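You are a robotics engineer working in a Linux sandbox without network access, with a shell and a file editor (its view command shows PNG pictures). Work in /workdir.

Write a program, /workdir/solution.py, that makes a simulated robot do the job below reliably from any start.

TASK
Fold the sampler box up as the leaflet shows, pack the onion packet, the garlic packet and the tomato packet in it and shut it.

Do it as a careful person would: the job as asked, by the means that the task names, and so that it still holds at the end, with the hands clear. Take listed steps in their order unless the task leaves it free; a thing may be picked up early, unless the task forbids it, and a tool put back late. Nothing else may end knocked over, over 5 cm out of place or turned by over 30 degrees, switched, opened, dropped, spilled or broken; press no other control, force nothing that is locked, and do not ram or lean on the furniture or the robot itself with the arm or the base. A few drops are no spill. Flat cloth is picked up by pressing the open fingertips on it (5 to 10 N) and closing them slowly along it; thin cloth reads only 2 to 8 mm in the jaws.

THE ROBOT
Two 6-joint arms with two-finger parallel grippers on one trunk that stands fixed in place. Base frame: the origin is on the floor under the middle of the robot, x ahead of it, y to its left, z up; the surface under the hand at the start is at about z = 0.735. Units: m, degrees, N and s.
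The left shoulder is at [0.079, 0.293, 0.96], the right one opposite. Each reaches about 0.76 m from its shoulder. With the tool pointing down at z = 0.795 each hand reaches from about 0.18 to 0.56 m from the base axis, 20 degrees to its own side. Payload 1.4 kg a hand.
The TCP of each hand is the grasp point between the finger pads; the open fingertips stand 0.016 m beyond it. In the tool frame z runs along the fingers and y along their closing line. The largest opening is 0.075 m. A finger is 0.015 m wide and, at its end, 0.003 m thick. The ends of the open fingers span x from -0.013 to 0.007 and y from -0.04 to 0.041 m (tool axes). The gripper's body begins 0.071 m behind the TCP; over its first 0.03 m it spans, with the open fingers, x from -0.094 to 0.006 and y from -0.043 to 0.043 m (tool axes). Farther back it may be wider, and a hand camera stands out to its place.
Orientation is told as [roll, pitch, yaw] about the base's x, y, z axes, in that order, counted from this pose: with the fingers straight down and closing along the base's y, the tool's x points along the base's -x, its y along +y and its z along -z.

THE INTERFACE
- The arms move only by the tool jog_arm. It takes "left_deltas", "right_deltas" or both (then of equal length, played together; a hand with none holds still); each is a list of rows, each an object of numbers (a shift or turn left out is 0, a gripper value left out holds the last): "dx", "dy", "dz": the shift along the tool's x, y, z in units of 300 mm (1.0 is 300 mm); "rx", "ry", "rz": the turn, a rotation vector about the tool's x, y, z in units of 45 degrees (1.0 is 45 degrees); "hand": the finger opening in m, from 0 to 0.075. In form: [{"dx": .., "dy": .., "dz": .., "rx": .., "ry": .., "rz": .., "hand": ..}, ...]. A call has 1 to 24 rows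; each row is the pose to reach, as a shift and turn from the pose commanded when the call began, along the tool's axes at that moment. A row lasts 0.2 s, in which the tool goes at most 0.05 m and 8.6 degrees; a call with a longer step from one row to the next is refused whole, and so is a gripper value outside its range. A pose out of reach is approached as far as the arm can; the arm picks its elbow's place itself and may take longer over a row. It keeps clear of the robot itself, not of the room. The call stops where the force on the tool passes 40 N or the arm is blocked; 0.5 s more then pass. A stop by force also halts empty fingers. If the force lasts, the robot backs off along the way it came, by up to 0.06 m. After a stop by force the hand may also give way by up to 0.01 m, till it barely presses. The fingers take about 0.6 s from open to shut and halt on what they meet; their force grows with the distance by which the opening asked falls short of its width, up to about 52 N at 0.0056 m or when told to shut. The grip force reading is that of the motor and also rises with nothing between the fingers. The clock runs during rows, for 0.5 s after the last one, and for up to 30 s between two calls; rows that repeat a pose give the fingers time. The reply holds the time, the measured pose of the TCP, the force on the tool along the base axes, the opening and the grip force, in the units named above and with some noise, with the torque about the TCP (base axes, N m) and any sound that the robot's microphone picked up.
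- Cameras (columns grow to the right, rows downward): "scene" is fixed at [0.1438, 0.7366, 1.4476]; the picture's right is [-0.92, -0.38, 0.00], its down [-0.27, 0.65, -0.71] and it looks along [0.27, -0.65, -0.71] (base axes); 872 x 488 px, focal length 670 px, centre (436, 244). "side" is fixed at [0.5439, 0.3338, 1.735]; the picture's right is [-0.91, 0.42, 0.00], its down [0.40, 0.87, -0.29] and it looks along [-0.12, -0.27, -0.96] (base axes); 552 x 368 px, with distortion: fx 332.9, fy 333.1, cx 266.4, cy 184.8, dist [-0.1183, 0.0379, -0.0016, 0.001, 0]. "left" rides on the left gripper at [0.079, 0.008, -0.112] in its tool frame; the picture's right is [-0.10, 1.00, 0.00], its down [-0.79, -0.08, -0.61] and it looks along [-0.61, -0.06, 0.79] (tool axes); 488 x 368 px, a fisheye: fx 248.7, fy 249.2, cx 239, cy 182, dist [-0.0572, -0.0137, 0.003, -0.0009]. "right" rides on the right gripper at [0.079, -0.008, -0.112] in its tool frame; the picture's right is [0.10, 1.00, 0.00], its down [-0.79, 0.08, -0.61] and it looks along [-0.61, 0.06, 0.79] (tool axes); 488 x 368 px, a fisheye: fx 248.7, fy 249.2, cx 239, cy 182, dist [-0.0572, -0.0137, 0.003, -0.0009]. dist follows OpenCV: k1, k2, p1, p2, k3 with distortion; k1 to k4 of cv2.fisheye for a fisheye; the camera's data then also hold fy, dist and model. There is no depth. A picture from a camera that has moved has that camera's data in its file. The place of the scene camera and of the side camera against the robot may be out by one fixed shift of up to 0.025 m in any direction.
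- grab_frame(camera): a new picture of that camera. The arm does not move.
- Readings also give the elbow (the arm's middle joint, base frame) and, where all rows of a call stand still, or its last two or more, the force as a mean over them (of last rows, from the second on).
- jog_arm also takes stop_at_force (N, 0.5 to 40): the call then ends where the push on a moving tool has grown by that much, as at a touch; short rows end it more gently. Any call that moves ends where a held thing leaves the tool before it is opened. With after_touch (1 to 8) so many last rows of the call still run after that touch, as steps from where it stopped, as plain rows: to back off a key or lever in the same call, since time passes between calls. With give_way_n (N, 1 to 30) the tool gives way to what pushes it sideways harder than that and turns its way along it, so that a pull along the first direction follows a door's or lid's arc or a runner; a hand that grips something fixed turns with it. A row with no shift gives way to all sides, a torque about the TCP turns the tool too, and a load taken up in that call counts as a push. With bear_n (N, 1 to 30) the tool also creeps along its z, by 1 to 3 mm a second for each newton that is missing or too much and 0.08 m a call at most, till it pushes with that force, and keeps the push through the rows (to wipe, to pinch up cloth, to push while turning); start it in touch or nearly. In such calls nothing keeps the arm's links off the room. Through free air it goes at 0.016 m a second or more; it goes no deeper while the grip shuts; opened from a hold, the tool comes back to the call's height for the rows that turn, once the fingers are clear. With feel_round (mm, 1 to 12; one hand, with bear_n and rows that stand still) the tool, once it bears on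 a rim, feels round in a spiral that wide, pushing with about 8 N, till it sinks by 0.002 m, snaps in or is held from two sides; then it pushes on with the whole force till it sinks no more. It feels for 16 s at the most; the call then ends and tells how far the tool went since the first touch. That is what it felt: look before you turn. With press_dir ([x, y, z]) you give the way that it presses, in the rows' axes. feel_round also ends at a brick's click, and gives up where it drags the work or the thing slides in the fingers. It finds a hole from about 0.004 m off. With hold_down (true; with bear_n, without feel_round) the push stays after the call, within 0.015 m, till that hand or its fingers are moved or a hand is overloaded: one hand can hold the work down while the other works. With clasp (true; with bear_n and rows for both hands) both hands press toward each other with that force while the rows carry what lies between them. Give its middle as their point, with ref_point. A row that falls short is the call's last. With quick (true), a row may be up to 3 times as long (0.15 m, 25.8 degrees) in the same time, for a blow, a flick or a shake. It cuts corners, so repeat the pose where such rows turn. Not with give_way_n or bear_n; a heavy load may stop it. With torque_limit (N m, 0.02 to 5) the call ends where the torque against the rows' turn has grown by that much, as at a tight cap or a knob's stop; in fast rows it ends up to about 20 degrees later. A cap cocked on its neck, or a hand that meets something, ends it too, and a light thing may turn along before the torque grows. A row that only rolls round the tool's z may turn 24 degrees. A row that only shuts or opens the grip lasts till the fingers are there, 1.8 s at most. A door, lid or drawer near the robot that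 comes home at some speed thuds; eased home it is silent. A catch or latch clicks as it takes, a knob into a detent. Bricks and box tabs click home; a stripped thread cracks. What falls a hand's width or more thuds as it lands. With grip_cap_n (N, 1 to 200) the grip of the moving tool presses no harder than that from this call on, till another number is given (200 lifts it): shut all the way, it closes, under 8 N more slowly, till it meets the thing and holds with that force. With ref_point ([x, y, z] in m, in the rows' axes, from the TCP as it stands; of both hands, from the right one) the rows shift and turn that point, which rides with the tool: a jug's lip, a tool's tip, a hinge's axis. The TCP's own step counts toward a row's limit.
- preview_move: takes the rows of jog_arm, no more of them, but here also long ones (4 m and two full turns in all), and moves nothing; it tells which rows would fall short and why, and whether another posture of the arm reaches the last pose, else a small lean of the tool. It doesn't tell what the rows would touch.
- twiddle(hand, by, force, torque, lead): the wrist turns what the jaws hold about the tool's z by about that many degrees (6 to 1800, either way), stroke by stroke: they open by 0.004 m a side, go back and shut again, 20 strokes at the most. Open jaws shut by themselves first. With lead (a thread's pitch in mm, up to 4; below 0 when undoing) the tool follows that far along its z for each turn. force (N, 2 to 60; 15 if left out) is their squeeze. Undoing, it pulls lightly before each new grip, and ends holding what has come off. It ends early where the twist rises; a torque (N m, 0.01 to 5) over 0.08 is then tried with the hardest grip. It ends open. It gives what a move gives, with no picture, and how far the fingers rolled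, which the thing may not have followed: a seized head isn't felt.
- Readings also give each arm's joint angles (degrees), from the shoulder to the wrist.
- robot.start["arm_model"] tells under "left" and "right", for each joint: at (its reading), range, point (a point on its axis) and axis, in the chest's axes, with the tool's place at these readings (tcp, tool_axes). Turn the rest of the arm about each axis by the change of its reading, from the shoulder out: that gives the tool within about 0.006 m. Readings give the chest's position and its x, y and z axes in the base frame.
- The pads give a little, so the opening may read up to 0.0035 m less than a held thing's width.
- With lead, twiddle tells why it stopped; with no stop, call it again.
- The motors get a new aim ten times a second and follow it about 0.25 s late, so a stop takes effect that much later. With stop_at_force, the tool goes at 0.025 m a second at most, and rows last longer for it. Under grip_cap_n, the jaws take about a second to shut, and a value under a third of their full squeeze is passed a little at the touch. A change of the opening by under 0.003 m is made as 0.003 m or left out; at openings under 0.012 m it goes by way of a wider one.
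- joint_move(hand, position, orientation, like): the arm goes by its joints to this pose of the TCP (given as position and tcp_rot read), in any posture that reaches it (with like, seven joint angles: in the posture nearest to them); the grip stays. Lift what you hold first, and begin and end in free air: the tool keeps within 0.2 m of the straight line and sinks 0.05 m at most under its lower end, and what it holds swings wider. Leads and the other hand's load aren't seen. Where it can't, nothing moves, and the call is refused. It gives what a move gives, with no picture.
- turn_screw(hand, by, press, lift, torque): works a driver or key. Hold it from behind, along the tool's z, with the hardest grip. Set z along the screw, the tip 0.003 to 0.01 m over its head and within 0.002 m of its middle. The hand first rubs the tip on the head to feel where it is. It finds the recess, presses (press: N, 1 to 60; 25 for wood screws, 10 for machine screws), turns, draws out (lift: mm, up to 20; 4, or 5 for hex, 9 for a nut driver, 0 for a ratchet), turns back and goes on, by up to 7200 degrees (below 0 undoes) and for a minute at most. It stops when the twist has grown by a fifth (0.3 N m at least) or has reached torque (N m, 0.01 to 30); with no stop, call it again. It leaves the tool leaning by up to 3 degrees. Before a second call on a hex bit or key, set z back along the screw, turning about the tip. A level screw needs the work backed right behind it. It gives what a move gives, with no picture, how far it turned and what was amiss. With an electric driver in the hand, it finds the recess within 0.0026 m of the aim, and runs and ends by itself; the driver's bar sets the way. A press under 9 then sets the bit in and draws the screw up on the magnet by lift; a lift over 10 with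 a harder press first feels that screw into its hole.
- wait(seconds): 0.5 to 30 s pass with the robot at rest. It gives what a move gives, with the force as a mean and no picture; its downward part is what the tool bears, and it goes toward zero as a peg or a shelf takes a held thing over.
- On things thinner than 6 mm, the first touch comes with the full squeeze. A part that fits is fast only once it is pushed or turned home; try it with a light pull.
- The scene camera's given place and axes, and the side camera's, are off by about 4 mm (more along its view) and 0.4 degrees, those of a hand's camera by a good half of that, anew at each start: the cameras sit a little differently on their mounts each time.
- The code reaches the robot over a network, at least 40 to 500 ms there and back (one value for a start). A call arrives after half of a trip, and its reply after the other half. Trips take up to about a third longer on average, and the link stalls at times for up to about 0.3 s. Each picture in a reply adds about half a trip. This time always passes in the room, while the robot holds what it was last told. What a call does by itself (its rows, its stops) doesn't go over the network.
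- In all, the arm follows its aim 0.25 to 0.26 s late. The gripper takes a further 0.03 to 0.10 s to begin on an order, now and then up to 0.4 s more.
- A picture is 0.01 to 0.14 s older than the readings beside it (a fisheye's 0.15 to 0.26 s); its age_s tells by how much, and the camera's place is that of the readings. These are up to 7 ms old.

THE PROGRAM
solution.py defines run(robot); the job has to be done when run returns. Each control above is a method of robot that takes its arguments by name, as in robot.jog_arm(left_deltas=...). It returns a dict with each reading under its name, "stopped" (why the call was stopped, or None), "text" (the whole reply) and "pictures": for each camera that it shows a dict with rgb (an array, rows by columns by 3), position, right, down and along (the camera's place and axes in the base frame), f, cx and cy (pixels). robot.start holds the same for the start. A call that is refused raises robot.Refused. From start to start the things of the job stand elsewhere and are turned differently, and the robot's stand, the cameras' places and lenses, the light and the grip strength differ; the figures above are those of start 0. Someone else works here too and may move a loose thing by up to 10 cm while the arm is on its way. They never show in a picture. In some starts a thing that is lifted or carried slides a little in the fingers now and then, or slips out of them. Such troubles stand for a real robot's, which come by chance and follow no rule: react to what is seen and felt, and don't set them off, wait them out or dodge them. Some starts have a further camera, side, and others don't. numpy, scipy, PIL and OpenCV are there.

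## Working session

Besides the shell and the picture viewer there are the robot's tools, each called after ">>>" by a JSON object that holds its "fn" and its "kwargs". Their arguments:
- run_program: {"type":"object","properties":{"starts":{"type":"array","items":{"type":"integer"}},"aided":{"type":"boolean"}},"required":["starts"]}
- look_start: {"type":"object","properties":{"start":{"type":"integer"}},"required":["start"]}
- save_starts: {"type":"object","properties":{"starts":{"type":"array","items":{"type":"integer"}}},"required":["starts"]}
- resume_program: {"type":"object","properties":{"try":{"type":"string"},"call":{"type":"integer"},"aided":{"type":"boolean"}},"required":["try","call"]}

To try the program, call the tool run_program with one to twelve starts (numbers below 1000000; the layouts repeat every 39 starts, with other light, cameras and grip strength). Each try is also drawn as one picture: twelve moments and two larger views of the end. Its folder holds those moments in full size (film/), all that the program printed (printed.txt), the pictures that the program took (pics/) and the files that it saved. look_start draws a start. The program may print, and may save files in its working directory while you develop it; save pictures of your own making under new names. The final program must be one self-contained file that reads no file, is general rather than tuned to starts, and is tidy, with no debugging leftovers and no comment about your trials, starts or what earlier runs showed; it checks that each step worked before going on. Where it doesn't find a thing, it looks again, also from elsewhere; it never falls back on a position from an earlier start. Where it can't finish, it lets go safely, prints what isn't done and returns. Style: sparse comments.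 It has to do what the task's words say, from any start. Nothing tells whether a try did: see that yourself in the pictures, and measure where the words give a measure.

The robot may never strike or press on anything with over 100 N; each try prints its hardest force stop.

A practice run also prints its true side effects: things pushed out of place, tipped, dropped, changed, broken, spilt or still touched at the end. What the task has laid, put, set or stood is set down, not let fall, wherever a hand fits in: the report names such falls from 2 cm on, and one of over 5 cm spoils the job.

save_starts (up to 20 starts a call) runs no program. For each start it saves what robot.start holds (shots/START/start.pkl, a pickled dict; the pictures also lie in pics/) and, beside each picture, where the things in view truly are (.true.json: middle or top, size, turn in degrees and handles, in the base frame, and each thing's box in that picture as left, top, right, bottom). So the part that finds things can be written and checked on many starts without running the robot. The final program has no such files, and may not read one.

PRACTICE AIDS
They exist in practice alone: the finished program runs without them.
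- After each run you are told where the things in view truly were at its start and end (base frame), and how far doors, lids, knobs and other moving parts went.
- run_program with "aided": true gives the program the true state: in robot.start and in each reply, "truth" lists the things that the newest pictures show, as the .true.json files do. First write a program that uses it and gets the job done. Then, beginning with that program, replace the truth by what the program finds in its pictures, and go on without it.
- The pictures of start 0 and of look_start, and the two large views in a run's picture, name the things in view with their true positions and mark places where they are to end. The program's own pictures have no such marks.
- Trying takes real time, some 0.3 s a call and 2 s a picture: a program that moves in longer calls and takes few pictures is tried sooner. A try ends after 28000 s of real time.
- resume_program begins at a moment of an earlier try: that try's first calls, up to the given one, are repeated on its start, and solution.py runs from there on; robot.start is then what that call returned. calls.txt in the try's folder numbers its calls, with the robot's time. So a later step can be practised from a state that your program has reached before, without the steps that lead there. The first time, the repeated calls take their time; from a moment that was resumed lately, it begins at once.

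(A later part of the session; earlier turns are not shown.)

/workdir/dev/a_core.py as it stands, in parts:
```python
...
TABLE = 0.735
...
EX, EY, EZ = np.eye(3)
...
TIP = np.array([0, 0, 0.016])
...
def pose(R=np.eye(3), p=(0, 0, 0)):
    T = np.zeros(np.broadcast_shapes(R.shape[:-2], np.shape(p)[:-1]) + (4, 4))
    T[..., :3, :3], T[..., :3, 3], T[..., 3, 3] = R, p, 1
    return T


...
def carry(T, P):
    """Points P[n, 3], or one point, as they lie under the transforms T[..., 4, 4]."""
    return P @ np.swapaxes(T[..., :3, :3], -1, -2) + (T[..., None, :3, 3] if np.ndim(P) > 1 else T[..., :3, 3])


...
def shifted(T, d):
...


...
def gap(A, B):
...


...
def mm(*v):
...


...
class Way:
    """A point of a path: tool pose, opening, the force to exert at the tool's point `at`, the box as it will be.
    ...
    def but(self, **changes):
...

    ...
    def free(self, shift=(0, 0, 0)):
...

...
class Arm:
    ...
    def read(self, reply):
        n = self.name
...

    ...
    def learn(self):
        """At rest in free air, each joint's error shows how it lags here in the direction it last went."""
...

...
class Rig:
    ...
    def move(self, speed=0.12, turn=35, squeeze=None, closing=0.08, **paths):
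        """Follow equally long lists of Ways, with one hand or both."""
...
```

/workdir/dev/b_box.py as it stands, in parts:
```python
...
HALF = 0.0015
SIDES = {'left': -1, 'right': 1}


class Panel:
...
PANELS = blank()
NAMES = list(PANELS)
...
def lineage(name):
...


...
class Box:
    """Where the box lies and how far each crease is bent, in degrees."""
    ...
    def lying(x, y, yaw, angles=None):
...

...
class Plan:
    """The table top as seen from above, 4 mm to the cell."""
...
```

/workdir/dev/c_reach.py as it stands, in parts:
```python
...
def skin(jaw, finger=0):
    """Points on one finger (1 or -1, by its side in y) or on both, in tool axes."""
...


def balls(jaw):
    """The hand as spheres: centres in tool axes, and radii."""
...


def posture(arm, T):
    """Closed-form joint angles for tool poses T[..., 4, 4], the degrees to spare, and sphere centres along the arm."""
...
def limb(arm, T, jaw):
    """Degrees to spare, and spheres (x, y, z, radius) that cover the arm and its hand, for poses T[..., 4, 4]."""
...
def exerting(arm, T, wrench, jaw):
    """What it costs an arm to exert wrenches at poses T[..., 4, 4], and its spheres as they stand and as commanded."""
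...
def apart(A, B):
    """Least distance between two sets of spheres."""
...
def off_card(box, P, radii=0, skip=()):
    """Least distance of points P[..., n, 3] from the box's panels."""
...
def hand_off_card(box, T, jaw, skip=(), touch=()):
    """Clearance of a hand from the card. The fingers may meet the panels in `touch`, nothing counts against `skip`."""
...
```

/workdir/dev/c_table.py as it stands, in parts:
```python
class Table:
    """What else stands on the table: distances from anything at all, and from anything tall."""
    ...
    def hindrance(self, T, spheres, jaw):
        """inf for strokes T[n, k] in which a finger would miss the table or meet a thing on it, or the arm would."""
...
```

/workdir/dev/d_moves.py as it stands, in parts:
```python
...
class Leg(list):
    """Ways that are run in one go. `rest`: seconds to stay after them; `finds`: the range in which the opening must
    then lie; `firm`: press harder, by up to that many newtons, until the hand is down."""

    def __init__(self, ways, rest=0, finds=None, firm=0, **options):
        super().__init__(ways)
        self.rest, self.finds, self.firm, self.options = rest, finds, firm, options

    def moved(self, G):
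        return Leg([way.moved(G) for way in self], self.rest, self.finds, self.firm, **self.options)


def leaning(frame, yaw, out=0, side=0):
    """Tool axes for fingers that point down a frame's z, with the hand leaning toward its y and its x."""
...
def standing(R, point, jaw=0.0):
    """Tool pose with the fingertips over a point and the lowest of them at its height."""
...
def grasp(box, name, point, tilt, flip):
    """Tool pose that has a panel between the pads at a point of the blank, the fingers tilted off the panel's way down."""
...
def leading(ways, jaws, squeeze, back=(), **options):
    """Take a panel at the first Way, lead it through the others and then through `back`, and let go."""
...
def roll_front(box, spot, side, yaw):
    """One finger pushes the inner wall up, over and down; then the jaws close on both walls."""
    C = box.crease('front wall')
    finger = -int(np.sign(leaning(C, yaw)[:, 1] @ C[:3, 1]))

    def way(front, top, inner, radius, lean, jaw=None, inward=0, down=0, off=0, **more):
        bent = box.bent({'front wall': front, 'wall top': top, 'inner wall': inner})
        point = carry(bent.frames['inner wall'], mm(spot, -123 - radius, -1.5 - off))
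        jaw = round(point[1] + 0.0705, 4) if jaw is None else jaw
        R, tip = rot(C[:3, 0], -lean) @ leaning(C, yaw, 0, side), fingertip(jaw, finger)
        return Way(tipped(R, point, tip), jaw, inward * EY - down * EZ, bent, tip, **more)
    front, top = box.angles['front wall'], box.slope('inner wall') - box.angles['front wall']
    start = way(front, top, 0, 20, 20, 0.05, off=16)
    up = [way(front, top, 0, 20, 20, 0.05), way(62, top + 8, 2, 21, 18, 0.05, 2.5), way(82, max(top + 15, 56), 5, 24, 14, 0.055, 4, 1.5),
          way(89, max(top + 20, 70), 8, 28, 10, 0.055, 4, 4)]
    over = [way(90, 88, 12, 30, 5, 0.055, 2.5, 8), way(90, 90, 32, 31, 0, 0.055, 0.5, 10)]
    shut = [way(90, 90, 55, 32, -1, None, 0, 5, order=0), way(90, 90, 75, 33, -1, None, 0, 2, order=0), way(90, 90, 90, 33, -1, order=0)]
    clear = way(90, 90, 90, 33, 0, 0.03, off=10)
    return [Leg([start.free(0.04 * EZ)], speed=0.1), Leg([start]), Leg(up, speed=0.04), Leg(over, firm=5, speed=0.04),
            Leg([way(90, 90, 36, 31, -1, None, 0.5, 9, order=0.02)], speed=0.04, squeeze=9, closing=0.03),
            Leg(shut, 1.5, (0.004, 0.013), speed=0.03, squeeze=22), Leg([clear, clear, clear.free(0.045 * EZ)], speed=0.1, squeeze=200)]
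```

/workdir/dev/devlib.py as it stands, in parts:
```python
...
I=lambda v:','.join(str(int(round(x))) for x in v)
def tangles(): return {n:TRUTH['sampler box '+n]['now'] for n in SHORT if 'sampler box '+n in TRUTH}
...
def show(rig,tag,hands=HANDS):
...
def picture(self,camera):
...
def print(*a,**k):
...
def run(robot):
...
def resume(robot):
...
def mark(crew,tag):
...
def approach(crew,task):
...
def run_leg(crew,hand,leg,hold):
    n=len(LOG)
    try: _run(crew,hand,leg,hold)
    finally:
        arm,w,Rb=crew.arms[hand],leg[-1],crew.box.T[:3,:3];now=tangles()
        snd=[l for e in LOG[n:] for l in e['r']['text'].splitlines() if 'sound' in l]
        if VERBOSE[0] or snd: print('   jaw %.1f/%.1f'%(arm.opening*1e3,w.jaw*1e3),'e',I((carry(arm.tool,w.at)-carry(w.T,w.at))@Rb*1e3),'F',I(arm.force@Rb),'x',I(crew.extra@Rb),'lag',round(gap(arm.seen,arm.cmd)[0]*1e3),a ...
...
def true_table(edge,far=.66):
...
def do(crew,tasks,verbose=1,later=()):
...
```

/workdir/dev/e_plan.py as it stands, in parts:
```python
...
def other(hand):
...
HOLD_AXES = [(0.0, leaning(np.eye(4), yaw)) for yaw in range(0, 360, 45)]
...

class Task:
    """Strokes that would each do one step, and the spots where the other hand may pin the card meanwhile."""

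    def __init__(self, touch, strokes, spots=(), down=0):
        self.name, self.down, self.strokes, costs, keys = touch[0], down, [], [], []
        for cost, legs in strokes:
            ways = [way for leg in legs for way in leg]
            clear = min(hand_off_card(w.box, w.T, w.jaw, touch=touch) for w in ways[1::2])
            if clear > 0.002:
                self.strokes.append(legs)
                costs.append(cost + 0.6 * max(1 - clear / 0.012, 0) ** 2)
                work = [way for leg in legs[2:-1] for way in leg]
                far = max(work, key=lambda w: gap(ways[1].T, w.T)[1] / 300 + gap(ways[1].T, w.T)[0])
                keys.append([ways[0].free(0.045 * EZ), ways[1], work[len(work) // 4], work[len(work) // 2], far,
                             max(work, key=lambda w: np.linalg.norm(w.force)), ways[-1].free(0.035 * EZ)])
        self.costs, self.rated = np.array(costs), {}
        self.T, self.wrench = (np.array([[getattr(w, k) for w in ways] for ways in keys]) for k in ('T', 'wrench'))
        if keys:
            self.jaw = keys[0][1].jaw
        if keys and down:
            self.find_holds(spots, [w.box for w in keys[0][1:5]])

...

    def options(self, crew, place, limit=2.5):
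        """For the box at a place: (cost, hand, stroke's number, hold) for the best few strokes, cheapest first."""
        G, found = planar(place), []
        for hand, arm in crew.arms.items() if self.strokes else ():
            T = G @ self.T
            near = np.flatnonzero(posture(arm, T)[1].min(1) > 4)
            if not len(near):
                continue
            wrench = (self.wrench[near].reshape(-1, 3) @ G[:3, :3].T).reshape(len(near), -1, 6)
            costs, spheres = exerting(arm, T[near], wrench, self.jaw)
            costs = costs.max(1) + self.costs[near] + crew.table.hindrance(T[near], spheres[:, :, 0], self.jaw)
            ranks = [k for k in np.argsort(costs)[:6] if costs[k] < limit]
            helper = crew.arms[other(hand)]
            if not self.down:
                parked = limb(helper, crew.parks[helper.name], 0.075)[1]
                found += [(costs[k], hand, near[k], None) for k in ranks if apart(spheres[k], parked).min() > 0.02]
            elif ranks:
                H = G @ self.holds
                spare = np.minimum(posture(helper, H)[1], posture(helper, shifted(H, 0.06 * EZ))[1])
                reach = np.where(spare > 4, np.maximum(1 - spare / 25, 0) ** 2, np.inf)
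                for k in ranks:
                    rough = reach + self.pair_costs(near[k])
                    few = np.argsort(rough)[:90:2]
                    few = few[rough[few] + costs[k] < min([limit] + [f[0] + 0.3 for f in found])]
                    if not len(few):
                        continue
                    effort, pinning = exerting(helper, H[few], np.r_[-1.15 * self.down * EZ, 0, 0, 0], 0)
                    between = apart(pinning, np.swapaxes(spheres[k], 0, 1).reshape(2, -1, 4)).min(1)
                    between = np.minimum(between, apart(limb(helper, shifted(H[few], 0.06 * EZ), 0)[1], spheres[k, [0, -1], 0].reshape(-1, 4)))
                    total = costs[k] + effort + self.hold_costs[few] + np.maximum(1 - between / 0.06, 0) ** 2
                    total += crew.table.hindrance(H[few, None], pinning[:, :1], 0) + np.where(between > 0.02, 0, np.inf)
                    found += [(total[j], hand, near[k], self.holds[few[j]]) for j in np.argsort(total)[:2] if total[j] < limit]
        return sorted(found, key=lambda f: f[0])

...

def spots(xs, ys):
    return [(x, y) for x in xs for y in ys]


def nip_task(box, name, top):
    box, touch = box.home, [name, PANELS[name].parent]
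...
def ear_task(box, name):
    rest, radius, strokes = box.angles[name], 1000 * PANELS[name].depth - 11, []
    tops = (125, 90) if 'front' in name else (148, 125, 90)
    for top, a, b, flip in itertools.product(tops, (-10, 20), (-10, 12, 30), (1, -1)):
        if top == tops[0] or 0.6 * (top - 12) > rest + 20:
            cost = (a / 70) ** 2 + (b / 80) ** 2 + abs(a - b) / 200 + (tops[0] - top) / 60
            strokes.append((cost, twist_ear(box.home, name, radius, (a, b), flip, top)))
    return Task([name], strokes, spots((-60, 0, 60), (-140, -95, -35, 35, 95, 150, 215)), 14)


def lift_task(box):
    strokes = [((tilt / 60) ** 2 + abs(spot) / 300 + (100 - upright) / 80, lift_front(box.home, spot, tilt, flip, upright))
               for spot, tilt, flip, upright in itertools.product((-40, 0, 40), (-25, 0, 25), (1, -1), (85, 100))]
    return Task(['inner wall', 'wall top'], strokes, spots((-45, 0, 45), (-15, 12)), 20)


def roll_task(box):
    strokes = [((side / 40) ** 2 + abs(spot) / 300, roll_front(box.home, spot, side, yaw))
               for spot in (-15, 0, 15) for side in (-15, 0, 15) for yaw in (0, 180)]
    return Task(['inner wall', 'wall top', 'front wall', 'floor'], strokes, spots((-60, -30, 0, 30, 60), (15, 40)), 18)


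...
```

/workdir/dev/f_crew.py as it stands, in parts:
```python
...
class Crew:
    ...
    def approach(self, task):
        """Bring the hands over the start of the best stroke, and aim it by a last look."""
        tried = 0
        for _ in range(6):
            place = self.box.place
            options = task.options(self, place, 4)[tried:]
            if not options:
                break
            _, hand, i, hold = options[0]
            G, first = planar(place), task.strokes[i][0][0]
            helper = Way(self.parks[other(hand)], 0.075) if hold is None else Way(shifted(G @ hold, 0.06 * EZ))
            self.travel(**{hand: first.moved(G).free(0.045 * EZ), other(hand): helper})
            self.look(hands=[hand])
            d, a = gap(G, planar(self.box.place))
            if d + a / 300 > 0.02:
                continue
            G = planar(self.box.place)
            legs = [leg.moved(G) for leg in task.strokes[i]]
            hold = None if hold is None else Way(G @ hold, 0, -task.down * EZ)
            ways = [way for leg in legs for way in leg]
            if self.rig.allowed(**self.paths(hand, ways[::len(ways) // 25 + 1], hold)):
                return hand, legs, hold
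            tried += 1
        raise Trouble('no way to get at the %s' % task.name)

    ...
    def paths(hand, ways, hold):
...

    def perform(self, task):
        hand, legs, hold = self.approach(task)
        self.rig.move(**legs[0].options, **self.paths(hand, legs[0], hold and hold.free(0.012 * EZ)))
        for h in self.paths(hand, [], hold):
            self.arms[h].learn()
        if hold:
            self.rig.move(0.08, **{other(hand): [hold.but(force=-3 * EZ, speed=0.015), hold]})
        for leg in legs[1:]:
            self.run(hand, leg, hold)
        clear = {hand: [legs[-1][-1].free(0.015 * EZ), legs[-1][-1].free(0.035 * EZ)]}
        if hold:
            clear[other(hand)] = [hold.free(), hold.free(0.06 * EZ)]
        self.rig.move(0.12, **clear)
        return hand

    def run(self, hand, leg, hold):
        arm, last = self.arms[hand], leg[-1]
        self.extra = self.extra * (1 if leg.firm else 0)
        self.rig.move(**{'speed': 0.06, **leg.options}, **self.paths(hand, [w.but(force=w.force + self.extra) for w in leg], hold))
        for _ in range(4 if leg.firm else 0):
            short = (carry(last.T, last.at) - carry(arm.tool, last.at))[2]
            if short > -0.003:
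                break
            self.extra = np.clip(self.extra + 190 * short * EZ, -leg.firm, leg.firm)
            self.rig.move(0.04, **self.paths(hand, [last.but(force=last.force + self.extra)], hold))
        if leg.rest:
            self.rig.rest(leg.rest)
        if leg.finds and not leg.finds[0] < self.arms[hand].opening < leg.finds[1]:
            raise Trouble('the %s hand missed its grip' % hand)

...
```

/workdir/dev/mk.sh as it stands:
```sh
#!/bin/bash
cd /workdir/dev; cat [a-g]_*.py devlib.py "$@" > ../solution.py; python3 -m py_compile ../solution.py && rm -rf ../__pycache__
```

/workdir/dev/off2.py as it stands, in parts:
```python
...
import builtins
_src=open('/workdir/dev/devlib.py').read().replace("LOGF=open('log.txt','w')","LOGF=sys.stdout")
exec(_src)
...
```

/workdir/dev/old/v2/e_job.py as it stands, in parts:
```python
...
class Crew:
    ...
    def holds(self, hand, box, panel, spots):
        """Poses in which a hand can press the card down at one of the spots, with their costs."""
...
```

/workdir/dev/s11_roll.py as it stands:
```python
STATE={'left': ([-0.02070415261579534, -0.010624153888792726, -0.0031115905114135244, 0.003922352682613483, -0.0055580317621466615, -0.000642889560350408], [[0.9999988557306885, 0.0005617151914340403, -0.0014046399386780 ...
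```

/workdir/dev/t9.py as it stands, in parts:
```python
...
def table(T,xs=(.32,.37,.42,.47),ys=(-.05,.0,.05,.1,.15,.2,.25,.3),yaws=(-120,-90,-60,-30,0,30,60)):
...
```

```bash
cd /workdir/dev; cp ../runs/048_start11/state_wings.py s11_wings.py;cp ../runs/048_start11/state_click.py s11_click.py; grep -E " (680\.5|800\.5|83[0-9]\.[0-9]) " ../runs/048_start11/calls.txt; python3 - <<'E'
import pickle
s,L,C=pickle.load(open('../runs/048_start11/log.pkl','rb'))
import re
for e in L:
    for l in e['r']['text'].splitlines():
        if not re.match(r'(t:|left|right|chest)',l): print(e['r']['t'],l[:150])
E
ls ../runs/048_start11/film ../runs/048_start11/pics | tail -22
```

```text
378 680.5 s jog_arm
442 800.5 s jog_arm
461 833.1 s wait
462 837.1 s jog_arm
463 838.3 s jog_arm
668.5 heard: click, click
766.0 stops so far: 1
766.0 stopped in row 6 (left hand): the arm was blocked; the commanded pose is now the measured one
767.6 stops so far: 1
769.0 stops so far: 1
770.5 stops so far: 1
771.9 stops so far: 1
773.3 stops so far: 1
777.3 stops so far: 1
778.1 stops so far: 1
781.6 stops so far: 1
783.9 stops so far: 1
785.7 stops so far: 1
788.3 stops so far: 1
791.1 stops so far: 1
793.1 stops so far: 1
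796.7 stops so far: 1
799.3 stops so far: 1
800.5 stops so far: 1
804.6 stops so far: 1
806.5 stops so far: 1
809.1 stops so far: 1
811.6 stops so far: 1
814.3 stops so far: 1
816.7 stops so far: 1
817.9 stops so far: 1
819.3 stops so far: 1
821.2 stops so far: 1
823.8 stops so far: 1
827.4 stops so far: 1
829.5 stops so far: 1
833.1 stops so far: 1
837.1 stops so far: 1
838.3 stops so far: 1
840.1 stops so far: 1
842.0 stops so far: 1
844.6 stops so far: 1
846.8 stops so far: 1
849.5 stops so far: 1
853.1 stops so far: 1
855.5 stops so far: 1
856.7 stops so far: 1
858.1 stops so far: 1
860.0 stops so far: 1
862.5 stops so far: 1
864.8 stops so far: 1
867.2 stops so far: 1
870.8 stops so far: 1
873.4 stops so far: 1
874.6 stops so far: 1
876.0 stops so far: 1
877.8 stops so far: 1
880.4 stops so far: 1
882.6 stops so far: 1
885.1 stops so far: 1
888.7 stops so far: 1
891.1 stops so far: 1
892.4 stops so far: 1
488_scene.json
488_scene.png
498_left.json
498_left.png
499_scene.json
499_scene.png
508_left.json
508_left.png
509_scene.json
509_scene.png
519_left.json
519_left.png
520_scene.json
520_scene.png
530_left.json
530_left.png
531_scene.json
531_scene.png
541_left.json
541_left.png
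542_scene.json
542_scene.png
```

View /workdir/runs/048_start11/film.png

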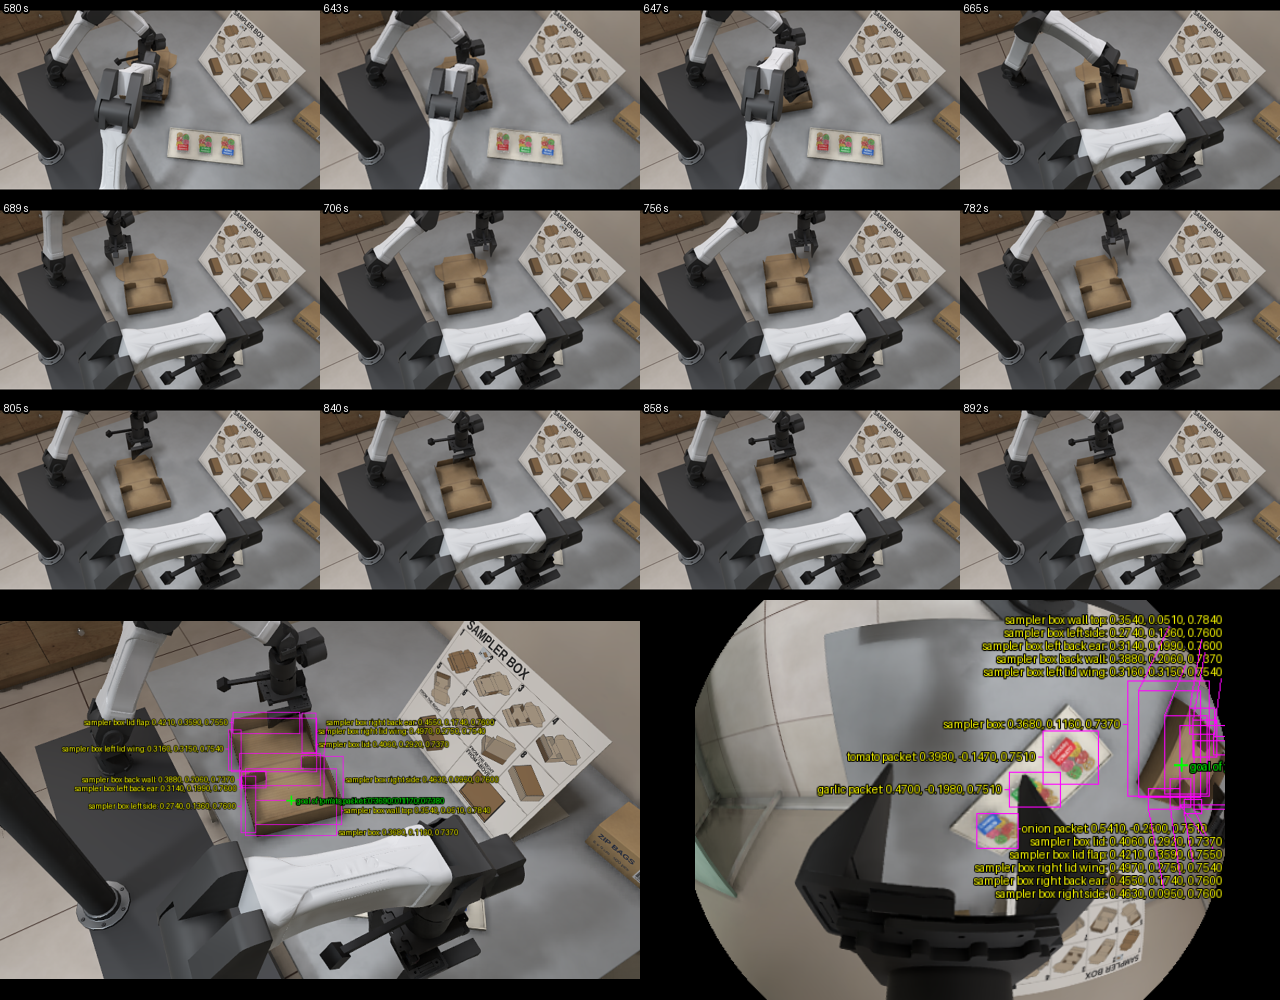

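```bash
cd /workdir/dev; python3 - <<'E'
s=open('d_moves.py').read()
s=s.replace('''    then lie; `firm`: press harder, by up to that many newtons, until the hand is down."""

    def __init__(self, ways, rest=0, finds=None, firm=0, **options):
        super().__init__(ways)
        self.rest, self.finds, self.firm, self.options = rest, finds, firm, options

    def moved(self, G):
        return Leg([way.moved(G) for way in self], self.rest, self.finds, self.firm, **self.options)
''','''    then lie; `firm`: press harder, by up to that many newtons, until the hand is down; `alone`: the helper leaves first."""

    def __init__(self, ways, rest=0, finds=None, firm=0, alone=False, **options):
        super().__init__(ways)
        self.rest, self.finds, self.firm, self.alone, self.options = rest, finds, firm, alone, options

    def moved(self, G):
        return Leg([way.moved(G) for way in self], self.rest, self.finds, self.firm, self.alone, **self.options)
''')
a=s.index("    up = [way(front, top, 0, 20")
s=s[:a]+'''    up = [way(front, top, 0, 20, 20, 0.05), way(62, top + 8, 2, 22, 18, 0.05, 1), way(80, max(top + 12, 50), 5, 24, 14, 0.05, 1.5, 1),
          way(88, 62, 6, 27, 10, 0.05, 1.5, 3), way(89, 75, 9, 29, 7, 0.05, 1.5, 5)]
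    over = [way(89, 92, 10, 30, 5, 0.05, 1, 7), way(89, 95, 22, 30, 3, 0.045, 0, 8), way(89, 95, 36, 31, 0, 0.045, -2, 9)]
    down = [way(89, 96, 52, 35, 0, 0.04, -4, 8), way(89, 96, 60, 43, 0, 0.034, -4, 8)]
    shut, clear = way(90, 90, 90, 39, 0, order=0), way(90, 90, 90, 33, 0, 0.03, off=10)
    return [Leg([start.free(0.04 * EZ)], speed=0.1), Leg([start]), Leg(up, speed=0.04), Leg(over, firm=4, speed=0.04),
            Leg(down, firm=4, speed=0.04), Leg([way(90, 96, 60, 43, 0, None, -1, 1, order=0)], 1, speed=0.03, squeeze=12, closing=0.03),
            Leg([shut], 0.5, speed=0.03, squeeze=24), Leg([shut], 1, (0.004, 0.013), squeeze=38),
            Leg([shut.but(force=-14 * EZ), shut], squeeze=12), Leg([clear, clear, clear.free(0.045 * EZ)], speed=0.1, squeeze=200)]


def press(box, R, point, force):
    way = Way(standing(R, point + TABLE * EZ), box=box)
    return [Leg([way.free(0.015 * EZ)], speed=0.1), Leg([way.but(force=-3 * EZ, speed=0.015)]), Leg([way.but(force=-force * EZ)], 0.5),
            Leg([way, way.free(0.02 * EZ)])]


def raise_back(box, name, tilts, flip):
    """The lid is lifted by a wing until the back wall stands."""
    s, ways = np.sign(PANELS[name].hinge[0]), []
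    for angle, tilt in np.linspace((box.angles['back wall'], tilts[0]), (88, tilts[1]), 10):
        bent = box.bent({'back wall': angle})
        ways.append(Way(grasp(bent, name, (s * 118, 195), s * tilt, flip), box=bent))
    return leading(ways, (0.04, 0.035), 15, [w for w in ways[::-1] if w.box.angles['back wall'] > 45])


def shut_lid(box, R, spot):
    """Closed fingers push the lid over from behind and press it down."""
    front = -carry(pose(R), skin(0)[skin(0)[:, 2] > -0.01] - TIP)[:, 1].min()

    def way(back, lid, ahead=0.0, down=0.0, off=0.0, **more):
        bent = box.bent({'back wall': back, 'lid': lid})
        F, slope = bent.frames['lid'], np.radians(back + lid)
        point = carry(F, mm(spot, 216, -1.5))
        if back + lid < 90:
            point = carry(F, mm(spot, 244, -1.5)) - 0.028 * EZ
        T = standing(R, point + EY * (off + front * np.sin(max(slope, np.pi / 2))))
        return Way(T, 0, -ahead * EY - down * EZ, bent, **more)
    back, lid = box.angles['back wall'], box.angles['lid']
    start, last = way(back, lid, off=0.015), way(90, 90)
    up = [way(b, lid + (8 - lid) * (b - back) / (88 - back), 1.5) for b in np.linspace(back, 88, 5)]
    over = [way(89, l, 2 * np.cos(np.radians(l)), 2.5 * np.sin(np.radians(l))) for l in (20, 32, 42)]
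    return [Leg([start.free(0.04 * EZ)], speed=0.1), Leg([start]), Leg(up, speed=0.05), Leg(over, speed=0.04), Leg([way(89, 54, 1, 3)], speed=0.03),
            Leg([way(87, 66, 0, 3)], alone=True, speed=0.03), Leg([way(84, 76, -1, 3)], speed=0.03), Leg([way(84, 84, -1, 3)], speed=0.03),
            Leg([way(90, 90, 0, 4)], speed=0.03), Leg([way(90, 90, 0, 12)], 2), Leg([last, last.free(0.02 * EZ)], speed=0.03)]
'''
open('d_moves.py','w').write(s)

s=open('e_plan.py').read()
a=s.index("class Task:");b=s.index("    def options(self")
s=s[:a]+'''class Holds:
    """Poses at which the second hand may pin the card down, or else clamp a wall."""

    def __init__(self, poses, costs, down=0):
        self.poses, self.costs, self.down, self.jaw = np.array(poses), np.array(costs), down, 0 if down else 0.034

    def cleared(self, states):
        if self.down:
            flat, hand = [n for n in NAMES if all(abs(b.angles.get(m, 0)) < 4 for b in states for m in lineage(n))], balls(0)
            clear = np.min([off_card(box, carry(self.poses, hand[:, :3]), hand[:, 3], flat) for box in states], 0)
        else:
            clear = np.min([hand_off_card(box, self.poses, self.jaw, touch=FRONT) for box in states], 0)
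        return Holds(self.poses[clear > 0.003], (self.costs + np.maximum(1 - clear / 0.02, 0) ** 2 / 3)[clear > 0.003], self.down)

    def off(self, T):
        """The poses from which the hand comes, and to which it goes."""
        return shifted(T, 0.06 * (EZ if self.down else -T[..., :3, 2]))


def pins(xs, ys, down):
    R = np.array([R for _, R in HOLD_AXES])
    return Holds(np.concatenate([standing(R, mm(x, y, 3) + TABLE * EZ) for x in xs for y in ys]),
                 [cost for cost, _ in HOLD_AXES] * len(xs) * len(ys), down)


def clamps(box):
    choices = list(itertools.product((-70, -40, 0, 40, 70), (-50, -35, -20, 0, 20, 35, 50), (1, -1)))
    return Holds([shifted(grasp(box.home, 'front wall', (x, -108), tilt, flip), 0.0035 * EY) for x, tilt, flip in choices],
                 [(tilt / 90) ** 2 for _, tilt, _ in choices])


class Task:
    """Strokes that would each do one step, and the ways in which the other hand may hold the box meanwhile."""

    def __init__(self, touch, strokes, holds=None):
        self.name, self.strokes, costs, keys = touch[0], [], [], []
        for cost, legs in strokes:
            ways = [way for leg in legs for way in leg]
            clear = min(hand_off_card(w.box, w.T, w.jaw, touch=touch) for w in ways[1::2])
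            if clear > 0.002:
                self.strokes.append(legs)
                costs.append(cost + 0.6 * max(1 - clear / 0.012, 0) ** 2)
                held = list(itertools.takewhile(lambda leg: not leg.alone, legs[2:-1]))
                work = [way for leg in held for way in leg]
                far = max(work, key=lambda w: gap(ways[1].T, w.T)[1] / 300 + gap(ways[1].T, w.T)[0])
                keys.append([ways[0].free(0.045 * EZ), (ways if len(held) == len(legs) - 3 else work)[-1].free(0.035 * EZ), ways[1],
                             work[len(work) // 4], work[len(work) // 2], far, max(work, key=lambda w: np.linalg.norm(w.force)), legs[-2][-1]])
        self.costs, self.rated, self.pairs = np.array(costs), {}, {}
        self.T, self.wrench = (np.array([[getattr(w, k) for w in ways] for ways in keys]) for k in ('T', 'wrench'))
        if keys:
            self.jaw, self.holds = keys[0][2].jaw, holds and holds.cleared([w.box for w in keys[0][1:6]])

    def pair_costs(self, i):
        """What each hold costs beside one stroke, by the distance between the two hands."""
        if i not in self.pairs:
            def spheres(T, jaw):
                return np.concatenate([carry(T, balls(jaw)[:, :3]), np.broadcast_to(balls(jaw)[:, 3:], T.shape[:-2] + (20, 1))], -1)
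            between = apart(spheres(self.holds.poses, self.holds.jaw), spheres(self.T[i, :-1], self.jaw).reshape(-1, 4))
            self.pairs[i] = np.where(between > 0.02, self.holds.costs + np.maximum(1 - between / 0.06, 0) ** 2, np.inf)
        return self.pairs[i]

'''+s[b:]
a=s.index("            helper = crew.arms[other(hand)]");b=s.index("        return sorted(found, key")
s=s[:a]+'''            helper, holds = crew.arms[other(hand)], self.holds
            if not holds:
                parked = limb(helper, crew.parks[helper.name], 0.075)[1]
                found += [(costs[k], hand, near[k], None) for k in ranks if apart(spheres[k], parked).min() > 0.02]
            elif ranks and len(holds.poses):
                H = G @ holds.poses
                spare = np.minimum(posture(helper, H)[1], posture(helper, holds.off(H))[1])
                reach = np.where(spare > 4, np.maximum(1 - spare / 25, 0) ** 2, np.inf)
                for k in ranks:
                    rough = reach + self.pair_costs(near[k])
                    few = np.argsort(rough)[:90:2] if holds.down else np.argsort(rough)[:20]
                    few = few[rough[few] + costs[k] < min([limit] + [f[0] + 0.3 for f in found])]
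                    if not len(few):
                        continue
                    effort, pinning = exerting(helper, H[few], np.r_[-1.15 * holds.down * EZ, 0, 0, 0], holds.jaw)
                    between = apart(pinning, np.swapaxes(spheres[k, :-1], 0, 1).reshape(2, -1, 4)).min(1)
                    between = np.minimum(between, apart(limb(helper, holds.off(H[few]), 0)[1], spheres[k, [0, 1, -1], 0].reshape(-1, 4)))
                    total = costs[k] + effort + holds.costs[few] + np.maximum(1 - between / 0.06, 0) ** 2
                    total += crew.table.hindrance(H[few, None], pinning[:, :1], holds.jaw) + np.where(between > 0.02, 0, np.inf)
                    found += [(total[j], hand, near[k], holds.poses[few[j]]) for j in np.argsort(total)[:2] if total[j] < limit]
'''+s[b:]
s=s.replace('''def spots(xs, ys):
    return [(x, y) for x in xs for y in ys]


''','')
s=s.replace("spots((-60, 0, 60), (-140, -95, -35, 35, 95, 150, 215)), 14)","pins((-60, 0, 60), (-140, -95, -35, 35, 95, 150, 215), 14))")
s=s.replace("spots((-45, 0, 45), (-15, 12)), 20)","pins((-45, 0, 45), (-15, 12), 20))")
s=s.replace("Task(['inner wall', 'wall top', 'front wall', 'floor'], strokes, spots((-60, -30, 0, 30, 60), (15, 40)), 18)",'''Task([*FRONT, 'floor'], strokes, pins((-60, -30, 0, 30, 60), (15, 40), 18))


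def click_task(box):
    return Task(FRONT, [((lean / 40) ** 2 + (side / 40) ** 2 + abs(x) / 300, press(box.home, leaning(np.eye(4), yaw, lean, side), mm(x, -64.5, 50), 25))
                        for x, yaw, lean, side in itertools.product((-30, 0, 30), (90, 270), (0, 15, -15), (0, 15, -15))])


def back_task(box):
    strokes = [(abs(a - b) / 150 + (a / 120) ** 2, raise_back(box.home, side + ' lid wing', (a, b), flip))
               for side, a, b, flip in itertools.product(SIDES, (15, 35), (40, 60, 80), (1, -1))]
    return Task(['left lid wing', 'right lid wing'], strokes, clamps(box))


def shut_task(box):
    strokes = [((lean / 50) ** 2 + (side / 40) ** 2 + abs(x) / 300, shut_lid(box.home, leaning(np.eye(4), yaw, lean, side), x))
               for x, yaw, lean, side in itertools.product((-30, 0, 30), (0, 90, 180, 270), (5, 20), (0, 15, -15))]
    return Task(['lid', 'lid flap'], strokes, clamps(box))''')
open('e_plan.py','w').write(s)

s=open('b_box.py').read()
s=s.replace("SIDES = {'left': -1, 'right': 1}\n","SIDES = {'left': -1, 'right': 1}\nFRONT = ['inner wall', 'wall top', 'front wall']\n")
open('b_box.py','w').write(s)

s=open('f_crew.py').read()
s=s.replace("Way(shifted(G @ hold, 0.06 * EZ))","Way(task.holds.off(G @ hold), task.holds.jaw)")
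s=s.replace("Way(G @ hold, 0, -task.down * EZ)","Way(G @ hold, task.holds.jaw, -task.holds.down * EZ, order=0)")
a=s.index("    def perform(");b=s.index("    def run(self")
s=s[:a]+'''    def perform(self, task):
        hand, legs, hold = self.approach(task)
        helper, pinning = other(hand), hold and task.holds.down
        self.rig.move(**legs[0].options, **self.paths(hand, legs[0], hold and hold.free(0.012 * EZ * bool(pinning))))
        for h in self.paths(hand, [], hold):
            self.arms[h].learn()
        if pinning:
            self.rig.move(0.08, **{helper: [hold.but(force=-3 * EZ, speed=0.015), hold]})
        elif hold:
            self.run(helper, Leg([hold], 0.5, (0.004, 0.014), squeeze=30), None)
        for leg in [*legs[1:], Leg([legs[-1][-1].free(0.035 * EZ)], alone=True, speed=0.12)]:
            if hold and leg.alone:
                self.rig.move(0.12, squeeze=200, **{helper: [hold.free(), hold.free(), hold.free().but(T=task.holds.off(hold.T))]})
                hold = None
            self.run(hand, leg, hold)
        return hand

'''+s[b:]
open('f_crew.py','w').write(s)
s=open('devlib.py').read()
s=s.replace("if 'sound' in l","if 'heard' in l")
open('devlib.py','w').write(s)
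E
python3 - <<'E'
exec(open('/workdir/runs/048_start11/state_wings.py').read())
STATE['angles']['lid flap']=94.;STATE['place'][:2]=[.369,.115]
open('/workdir/dev/s11_flap.py','w').write('STATE=%r\n'%STATE)
E
cat off2.py; cat t9.py; cat > x5.py <<'E'
def main(robot):
    crew=resume(robot);crew.rig.picture('scene');crew.table=true_table(.217);crew.box=crew.box.bent(tangles())
    do(crew,[back_task(crew.box)]);crew.rig.picture('scene');show(crew.rig,'end');mark(crew,'back')
    do(crew,[shut_task(crew.box)]);crew.rig.picture('scene');show(crew.rig,'end');mark(crew,'shut')
E
./mk.sh x5.py s11_flap.py
```

```text
from off import *
import builtins
_src=open('/workdir/dev/devlib.py').read().replace("LOGF=open('log.txt','w')","LOGF=sys.stdout")
exec(_src)
class Fake:
    def __init__(s,i): s.start=start(i)
def crew_at(i=4): return Crew(Fake(i))
from off2 import *
crew=crew_at(11)
S={'left side':75,'right side':75};E={**S,**{n:82 for n in NAMES if 'ear' in n}}
B=lambda a:Box.lying(0,0,0).bent(a)
def build(which):
    T={}
    for w in which:
        t0=time.time()
        T[w]={'LS':lambda:nip_task(B({}),'left side',138),'RS':lambda:nip_task(B({}),'right side',138),
          'LF':lambda:ear_task(B(S),'left front ear'),'RF':lambda:ear_task(B(S),'right front ear'),'LB':lambda:ear_task(B(S),'left back ear'),'RB':lambda:ear_task(B(S),'right back ear'),
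          'I':lambda:nip_task(B(E),'inner wall',138),'I2':lambda:nip_task(B({**E,'inner wall':35}),'inner wall',138),'lift':lambda:lift_task(B({**E,'wall top':35,'inner wall':35})),'roll':lambda:roll_task(B({**E,'front wall':47,'wall top':35,'inner wall':35}))}[w]()
        print(w,len(T[w].strokes),'%.1fs'%(time.time()-t0),end='; ')
    print();return T
def table(T,xs=(.32,.37,.42,.47),ys=(-.05,.0,.05,.1,.15,.2,.25,.3),yaws=(-120,-90,-60,-30,0,30,60)):
    print('yaw:   ',*['%-*d'%(len(ys),a) for a in yaws])
    for w,t in T.items():
        t0=time.time()
        for x in xs: print('%-4s%3d'%(w,x*100),*[''.join((lambda c:'.' if c>2.4 else str(int(c*4)))(t.cost(crew,(x,y,a))) for y in ys) for a in yaws],'%.1fs'%(time.time()-t0) if x==xs[-1] else '')
if __name__=='__main__': table(build(sys.argv[1:]))
```

```bash
cd /workdir/dev; python3 - <<'E'
s=open('t9.py').read()
a=s.index("S={");b=s.index("        print(w,len")
s=s[:a]+'''crew.table=Table(.15,Plan.X>5,Plan.X>.66)
S={'left side':84,'right side':84};E={**S,**{n:75 for n in NAMES if 'ear' in n}}
K={**E,'left side':90,'right side':90,'left front ear':90,'right front ear':90,**dict.fromkeys(FRONT,90)};W={**K,'left lid wing':92,'right lid wing':92};P={**W,'lid flap':94}
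B=lambda a:Box.lying(0,0,0).bent(a)
def build(which):
    T={}
    for w in which:
        t0=time.time()
        T[w]={'LS':lambda:nip_task(B({}),'left side',160),'RS':lambda:nip_task(B({}),'right side',160),
          'LF':lambda:ear_task(B(S),'left front ear'),'RF':lambda:ear_task(B(S),'right front ear'),'LB':lambda:ear_task(B(S),'left back ear'),'RB':lambda:ear_task(B(S),'right back ear'),
          'I':lambda:nip_task(B(E),'inner wall',138),'I2':lambda:nip_task(B({**E,'inner wall':35}),'inner wall',138),'lift':lambda:lift_task(B({**E,'wall top':62})),'roll':lambda:roll_task(B({**E,'front wall':42,'wall top':36})),
          'click':lambda:click_task(B(K)),'LW':lambda:nip_task(B(K),'left lid wing',170),'RW':lambda:nip_task(B(K),'right lid wing',170),'P':lambda:nip_task(B(W),'lid flap',170),
          'back':lambda:back_task(B(P)),'shut':lambda:shut_task(B({**P,'back wall':46}))}[w]()
'''+s[b:]
open('t9.py','w').write(s)
E
python3 t9.py back shut
```

```text
back 8 0.4s; shut 72 1.1s; 
yaw:    -120     -90      -60      -30      0        30       60      
back 32 ........ ........ ........ ........ ........ ...76555 ........ 
back 37 ........ ........ ........ ........ ....767. .....544 ........ 
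back 42 ........ ........ ........ ........ .....55. .......6 ........ 
back 47 ........ ........ ........ ........ ........ ........ ........ 0.4s
shut 32 ........ ........ ........ ........ ........ ........ ........ 
shut 37 ........ ........ ........ ........ ........ ........ ........ 
shut 42 ........ ........ ........ ........ ........ ........ ........ 
shut 47 ........ ........ ........ ........ ........ ........ ........ 0.7s
```

```bash
cd /workdir/dev; cat > t11.py <<'E'
from t9 import *
T=build(['back','shut'])
for w,t in T.items():
    print(w,len(t.holds.poses),[I(np.r_[H[0,3]*1000,H[:3,2]*100]) for H in t.holds.poses[::2]][:12])
    print('pairs',[int(np.isfinite(t.pair_costs(i)).sum()) for i in range(len(t.strokes))])
    h=t.holds;t.holds=None;table({w:t});t.holds=h
E
python3 t11.py
```

```text
back 8 0.4s; shut 72 1.0s; 
back 40 ['-70,57,0,-82', '-70,0,0,-100', '-70,-34,0,-94', '-40,77,0,-64', '-40,34,0,-94', '-40,0,0,-100', '-40,-34,0,-94', '-40,-57,0,-82', '0,57,0,-82', '0,34,0,-94', '0,0,0,-100', '0,-34,0,-94']
pairs [5, 4, 5, 4, 5, 4, 5, 4]
yaw:    -120     -90      -60      -30      0        30       60      
back 32 ........ ........ ........ 4433.... .433224. ...53332 ........ 
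back 37 ........ ........ ........ 3243.... ..33233. .....433 ........ 
back 42 ........ ........ ........ 32...... ..43333. ....5443 ........ 
back 47 ........ ........ ........ 43...... ...332.. .....433 ........ 0.2s
shut 0 []
pairs [0, 0, 0, 0, 0, 0, 0, 0, 0, 0, 0, 0, 0, 0, 0, 0, 0, 0, 0, 0, 0, 0, 0, 0, 0, 0, 0, 0, 0, 0, 0, 0, 0, 0, 0, 0, 0, 0, 0, 0, 0, 0, 0, 0, 0, 0, 0, 0, 0, 0, 0, 0, 0, 0, 0, 0, 0, 0, 0, 0, 0, 0, 0, 0, 0, 0, 0, 0, 0, 0, 0, 0]
yaw:    -120     -90      -60      -30      0        30       60      
shut 32 112....3 ........ 21112233 00000001 00000000 00000000 ........ 
shut 37 ........ ........ ........ 00000012 00000000 00000000 11111111 
shut 42 ........ ........ ........ 0000113. 00000000 00000000 00000000 
shut 47 ........ ........ ........ 1112.... 10000000 10000000 00000000 0.7s
```

```bash
cd /workdir/dev; python3 - <<'E'
s=open('e_plan.py').read()
a=s.index("def clamps(box)");b=s.index("class Task:")
s=s[:a]+'''def clamps(box):
    """Grips on the front wall, and on the sides from the front."""
    front = list(itertools.product((-70, -35, 0, 35, 70), (-40, -20, 0, 20, 40), (1, -1)))
    sides = list(itertools.product(SIDES.items(), (-30, -15, 0), (25, 40, 55), (1, -1)))
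    return Holds([shifted(grasp(box.home, 'front wall', (x, -108), tilt, flip), 0.0035 * EY) for x, tilt, flip in front] +
                 [grasp(box.home, side + ' side', (s * 134, y), -s * tilt, flip) for (side, s), y, tilt, flip in sides],
                 [(tilt / 120) ** 2 for *_, tilt, _ in front + sides])


'''+s[b:]
s=s.replace("self.jaw, touch=FRONT) for box","self.jaw, touch=[*FRONT, 'left side', 'right side']) for box")
s=s.replace('''            clear = np.min([hand_off_card(box, self.poses, self.jaw, touch=[*FRONT, 'left side', 'right side']) for box in states], 0)''',
'''            clear = np.min([hand_off_card(box, self.poses, self.jaw) for box in states], 0)''')
open('e_plan.py','w').write(s)
s=open('d_moves.py').read()
s=s.replace("for l in (20, 32, 42)]","for l in (18, 28, 38)]").replace("Leg([way(89, 54, 1, 3)], speed=0.03)","Leg([way(89, 48, 1, 3)], speed=0.03)").replace("Leg([way(87, 66, 0, 3)], alone=True, speed=0.03)","Leg([way(88, 58, 0.5, 3)], alone=True, speed=0.03), Leg([way(87, 66, 0, 3)], speed=0.03)")
open('d_moves.py','w').write(s)
E
cat > t11.py <<'E'
from t9 import *
T=build(['back','shut'])
for w,t in T.items():
    print(w,len(t.holds.poses),[I(np.r_[H[:2,3]*1000,H[:3,2]*100,H[2,0]*100]) for H in t.holds.poses][-12:])
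    print('pairs',[int(np.isfinite(t.pair_costs(i)).sum()) for i in range(len(t.strokes))][:24])
    table({w:t})
E
python3 t11.py
```

```text
back 8 0.5s; shut 72 1.1s; 
back 48 ['-97,-30,0,42,-91,-42', '-97,-30,0,64,-77,-64', '-97,-15,0,64,-77,-64', '-97,-15,0,82,-57,-82', '-97,0,0,64,-77,-64', '-97,0,0,82,-57,-82', '97,-30,0,42,-91,-42', '97,-30,0,64,-77,-64', '97,-15,0,64,-77,-64', '97,-15,0,82,-57,-82', '97,0,0,64,-77,-64', '97,0,0,82,-57,-82']
pairs [10, 9, 10, 9, 10, 9, 10, 9]
yaw:    -120     -90      -60      -30      0        30       60      
back 32 ........ ........ ........ 556..... ..65546. ...54333 ........ 
back 37 ........ ........ ........ 4465.... ..65444. .....444 ........ 
back 42 ........ ........ ........ 54...... ....644. .......5 ........ 
back 47 ........ ........ ........ 65...... ........ ........ ........ 0.4s
shut 0 []
pairs [0, 0, 0, 0, 0, 0, 0, 0, 0, 0, 0, 0, 0, 0, 0, 0, 0, 0, 0, 0, 0, 0, 0, 0]
yaw:    -120     -90      -60      -30      0        30       60      
shut 32 ........ ........ ........ ........ ........ ........ ........ 
shut 37 ........ ........ ........ ........ ........ ........ ........ 
shut 42 ........ ........ ........ ........ ........ ........ ........ 
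shut 47 ........ ........ ........ ........ ........ ........ ........ 0.6s
```

```bash
cd /workdir/dev; python3 - <<'E'
s=open('e_plan.py').read()
a=s.index("class Holds:");b=s.index("class Task:")
s=s[:a]+'''class Holds:
    """Poses at which the second hand may pin the card down with a force, or else stand in the way of the box."""

    def __init__(self, poses, costs, down):
        self.poses, self.costs, self.down = np.array(poses), np.array(costs), down

    def cleared(self, states):
        flat, hand = [n for n in NAMES if all(abs(b.angles.get(m, 0)) < 4 for b in states for m in lineage(n))], balls(0)
        clear = np.min([off_card(box, carry(self.poses, hand[:, :3]), hand[:, 3], flat + ([] if self.down else STANDING)) for box in states], 0)
        return Holds(self.poses[clear > 0.003], (self.costs + np.maximum(1 - clear / 0.02, 0) ** 2 / 3)[clear > 0.003], self.down)


def pins(xs, ys, down):
    R = np.array([R for _, R in HOLD_AXES])
    return Holds(np.concatenate([standing(R, mm(x, y, 3) + TABLE * EZ) for x in xs for y in ys]),
                 [cost for cost, _ in HOLD_AXES] * len(xs) * len(ys), down)


def backstops():
    poses, costs = [], []
    for x, yaw, lean, side in itertools.product((-25, 0, 25), range(0, 360, 45), (22, 35, 48), (-20, 0, 20)):
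        T = standing(leaning(np.eye(4), yaw, -lean, side), mm(x, 0, 12) + TABLE * EZ)
        P = carry(T, skin(0))
        poses.append(shifted(T, -EY * (0.0725 + P[P[:, 2] < TABLE + 0.052, 1].max())))
        costs.append((lean / 120) ** 2 + (side / 70) ** 2 + abs(x) / 200)
    return Holds(poses, costs, 0)


'''+s[b:]
s=s.replace('''                held = list(itertools.takewhile(lambda leg: not leg.alone, legs[2:-1]))
                work = [way for leg in held for way in leg]
''','''                work = [way for leg in legs[2:-1] for way in leg]
''')
s=s.replace('''(ways if len(held) == len(legs) - 3 else work)[-1].free(0.035 * EZ), ways[1],
                             work[len(work) // 4], work[len(work) // 2], far, max(work, key=lambda w: np.linalg.norm(w.force)), legs[-2][-1]])''','''ways[-1].free(0.035 * EZ), ways[1], work[len(work) // 4],
                             work[len(work) // 2], far, max(work, key=lambda w: np.linalg.norm(w.force))])''')
s=s.replace("keys[0][1:6]","keys[0][2:6]").replace("spheres(self.holds.poses, self.holds.jaw), spheres(self.T[i, :-1], self.jaw)","spheres(self.holds.poses, 0), spheres(self.T[i], self.jaw)")
s=s.replace("holds.off(H)","shifted(H, 0.06 * EZ)").replace("holds.off(H[few])","shifted(H[few], 0.06 * EZ)").replace("holds.jaw","0").replace("spheres[k, :-1], 0, 1","spheres[k], 0, 1").replace("spheres[k, [0, 1, -1], 0]","spheres[k, :2, 0]")
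s=s.replace("np.argsort(rough)[:90:2] if holds.down else np.argsort(rough)[:20]","np.argsort(rough)[:90:2]")
a=s.index("def back_task");b=s.index("def shut_task")
s=s[:a]+'''def back_task(box):
    strokes = [((86 - top) / 60 + (top + b - a) / 200, raise_back(box.home, side + ' lid wing', top, (a, top + b), flip))
               for top, side, a, b, flip in itertools.product((86, 70), SIDES, (10, 32), (-25, -5), (1, -1))]
    return Task(['left lid wing', 'right lid wing'], strokes, pins((-60, 0, 60), (-30, 0), 8))


'''+s[b:]
s=s.replace("strokes, clamps(box))","strokes, backstops())")
open('e_plan.py','w').write(s)

s=open('d_moves.py').read()
s=s.replace("; `alone`: the helper leaves first","").replace(", alone=False","").replace("self.firm, self.alone, self.options = rest, finds, firm, alone, options","self.firm, self.options = rest, finds, firm, options").replace("self.firm, self.alone, **","self.firm, **").replace(" alone=True,","")
s=s.replace("def raise_back(box, name, tilts, flip)","def raise_back(box, name, top, tilts, flip)").replace("(88, tilts[1]), 10","(top, tilts[1]), 10").replace("w.box.angles['back wall'] > 45]","w.box.angles['back wall'] > 0.6 * top - 8]")
open('d_moves.py','w').write(s)
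s=open('b_box.py').read()
s=s.replace("FRONT = ['inner wall', 'wall top', 'front wall']\n","FRONT = ['inner wall', 'wall top', 'front wall']\nSTANDING = FRONT + ['left front ear', 'right front ear', 'left side', 'right side']\n")
open('b_box.py','w').write(s)

s=open('f_crew.py').read()
s=s.replace("Way(task.holds.off(G @ hold), task.holds.jaw)","Way(shifted(G @ hold, 0.06 * EZ))").replace("Way(G @ hold, task.holds.jaw, -task.holds.down * EZ, order=0)","Way(G @ hold, 0, -task.holds.down * EZ)")
a=s.index("    def perform(");b=s.index("    def run(self")
s=s[:a]+'''    def perform(self, task):
        hand, legs, hold = self.approach(task)
        self.rig.move(**legs[0].options, **self.paths(hand, legs[0], hold and hold.free(0.012 * EZ)))
        for h in self.paths(hand, [], hold):
            self.arms[h].learn()
        if hold:
            self.rig.move(0.08, **{other(hand): [hold.but(force=0.2 * hold.force, speed=0.015), hold]})
        for leg in legs[1:]:
            self.run(hand, leg, hold)
        clear = {hand: [legs[-1][-1].free(0.015 * EZ), legs[-1][-1].free(0.035 * EZ)]}
        if hold:
            clear[other(hand)] = [hold.free(), hold.free(0.06 * EZ)]
        self.rig.move(0.12, **clear)
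        return hand

'''+s[b:]
open('f_crew.py','w').write(s)
E
python3 t9.py back shut
```

```text
back 4 0.5s; shut 72 1.0s; 
yaw:    -120     -90      -60      -30      0        30       60      
back 32 ....6... ........ ........ 5445.... ..43446. ..54434. ........ 
back 37 ........ ........ ........ .655.... ..64446. ...5444. ........ 
back 42 ........ ........ ........ ..7..... ....44.. ....65.. ....67.. 
back 47 ........ ........ ........ ........ ........ ........ ........ 0.5s
shut 32 777..... ........ 777....8 22222233 00111111 00111111 ........ 
shut 37 ........ ........ ........ 11211223 11111111 10011112 33334... 
shut 42 ........ ........ ........ 2112224. 11111111 11111124 22334... 
shut 47 ........ ........ ........ 3223.... 22111112 211123.. 3....... 2.3s
```

```bash
cd /workdir/dev; python3 - <<'E'
s=open('e_plan.py').read()
s=s.replace("((86 - top) / 60 + (top + b - a) / 200, raise_back","((84 - top) / 60 + (top + b - a) / 400, raise_back").replace("itertools.product((86, 70), SIDES, (10, 32), (-25, -5), (1, -1))","itertools.product((84, 66), SIDES, (-10, 15), (-38, -22, -6), (1, -1))")
open('e_plan.py','w').write(s)
s=open('d_moves.py').read()
s=s.replace("(s * 118, 195)","(s * 120, 193)")
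open('d_moves.py','w').write(s)
E
python3 t9.py back;  cat > x5.py <<'E'
def main(robot):
    crew=resume(robot);crew.rig.picture('scene');crew.table=true_table(.217);crew.box=crew.box.bent(tangles())
    do(crew,[back_task(crew.box)]);crew.rig.picture('scene');show(crew.rig,'end');mark(crew,'back')
    do(crew,[shut_task(crew.box)]);crew.rig.picture('scene');show(crew.rig,'end');mark(crew,'shut')
E
./mk.sh x5.py s11_flap.py
```

```text
back 20 0.7s; 
yaw:    -120     -90      -60      -30      0        30       60      
back 32 ...546.. ........ ........ 43334... 5433323. 4444434. ........ 
back 37 ....5... ........ ........ .4444... .54.333. 444443.. 5555557. 
back 42 ........ ........ ........ .4465... .5...4.. .54444.. 333335.. 
back 47 ........ ........ ........ .456.... ........ ...54... .4435... 1.1s
```

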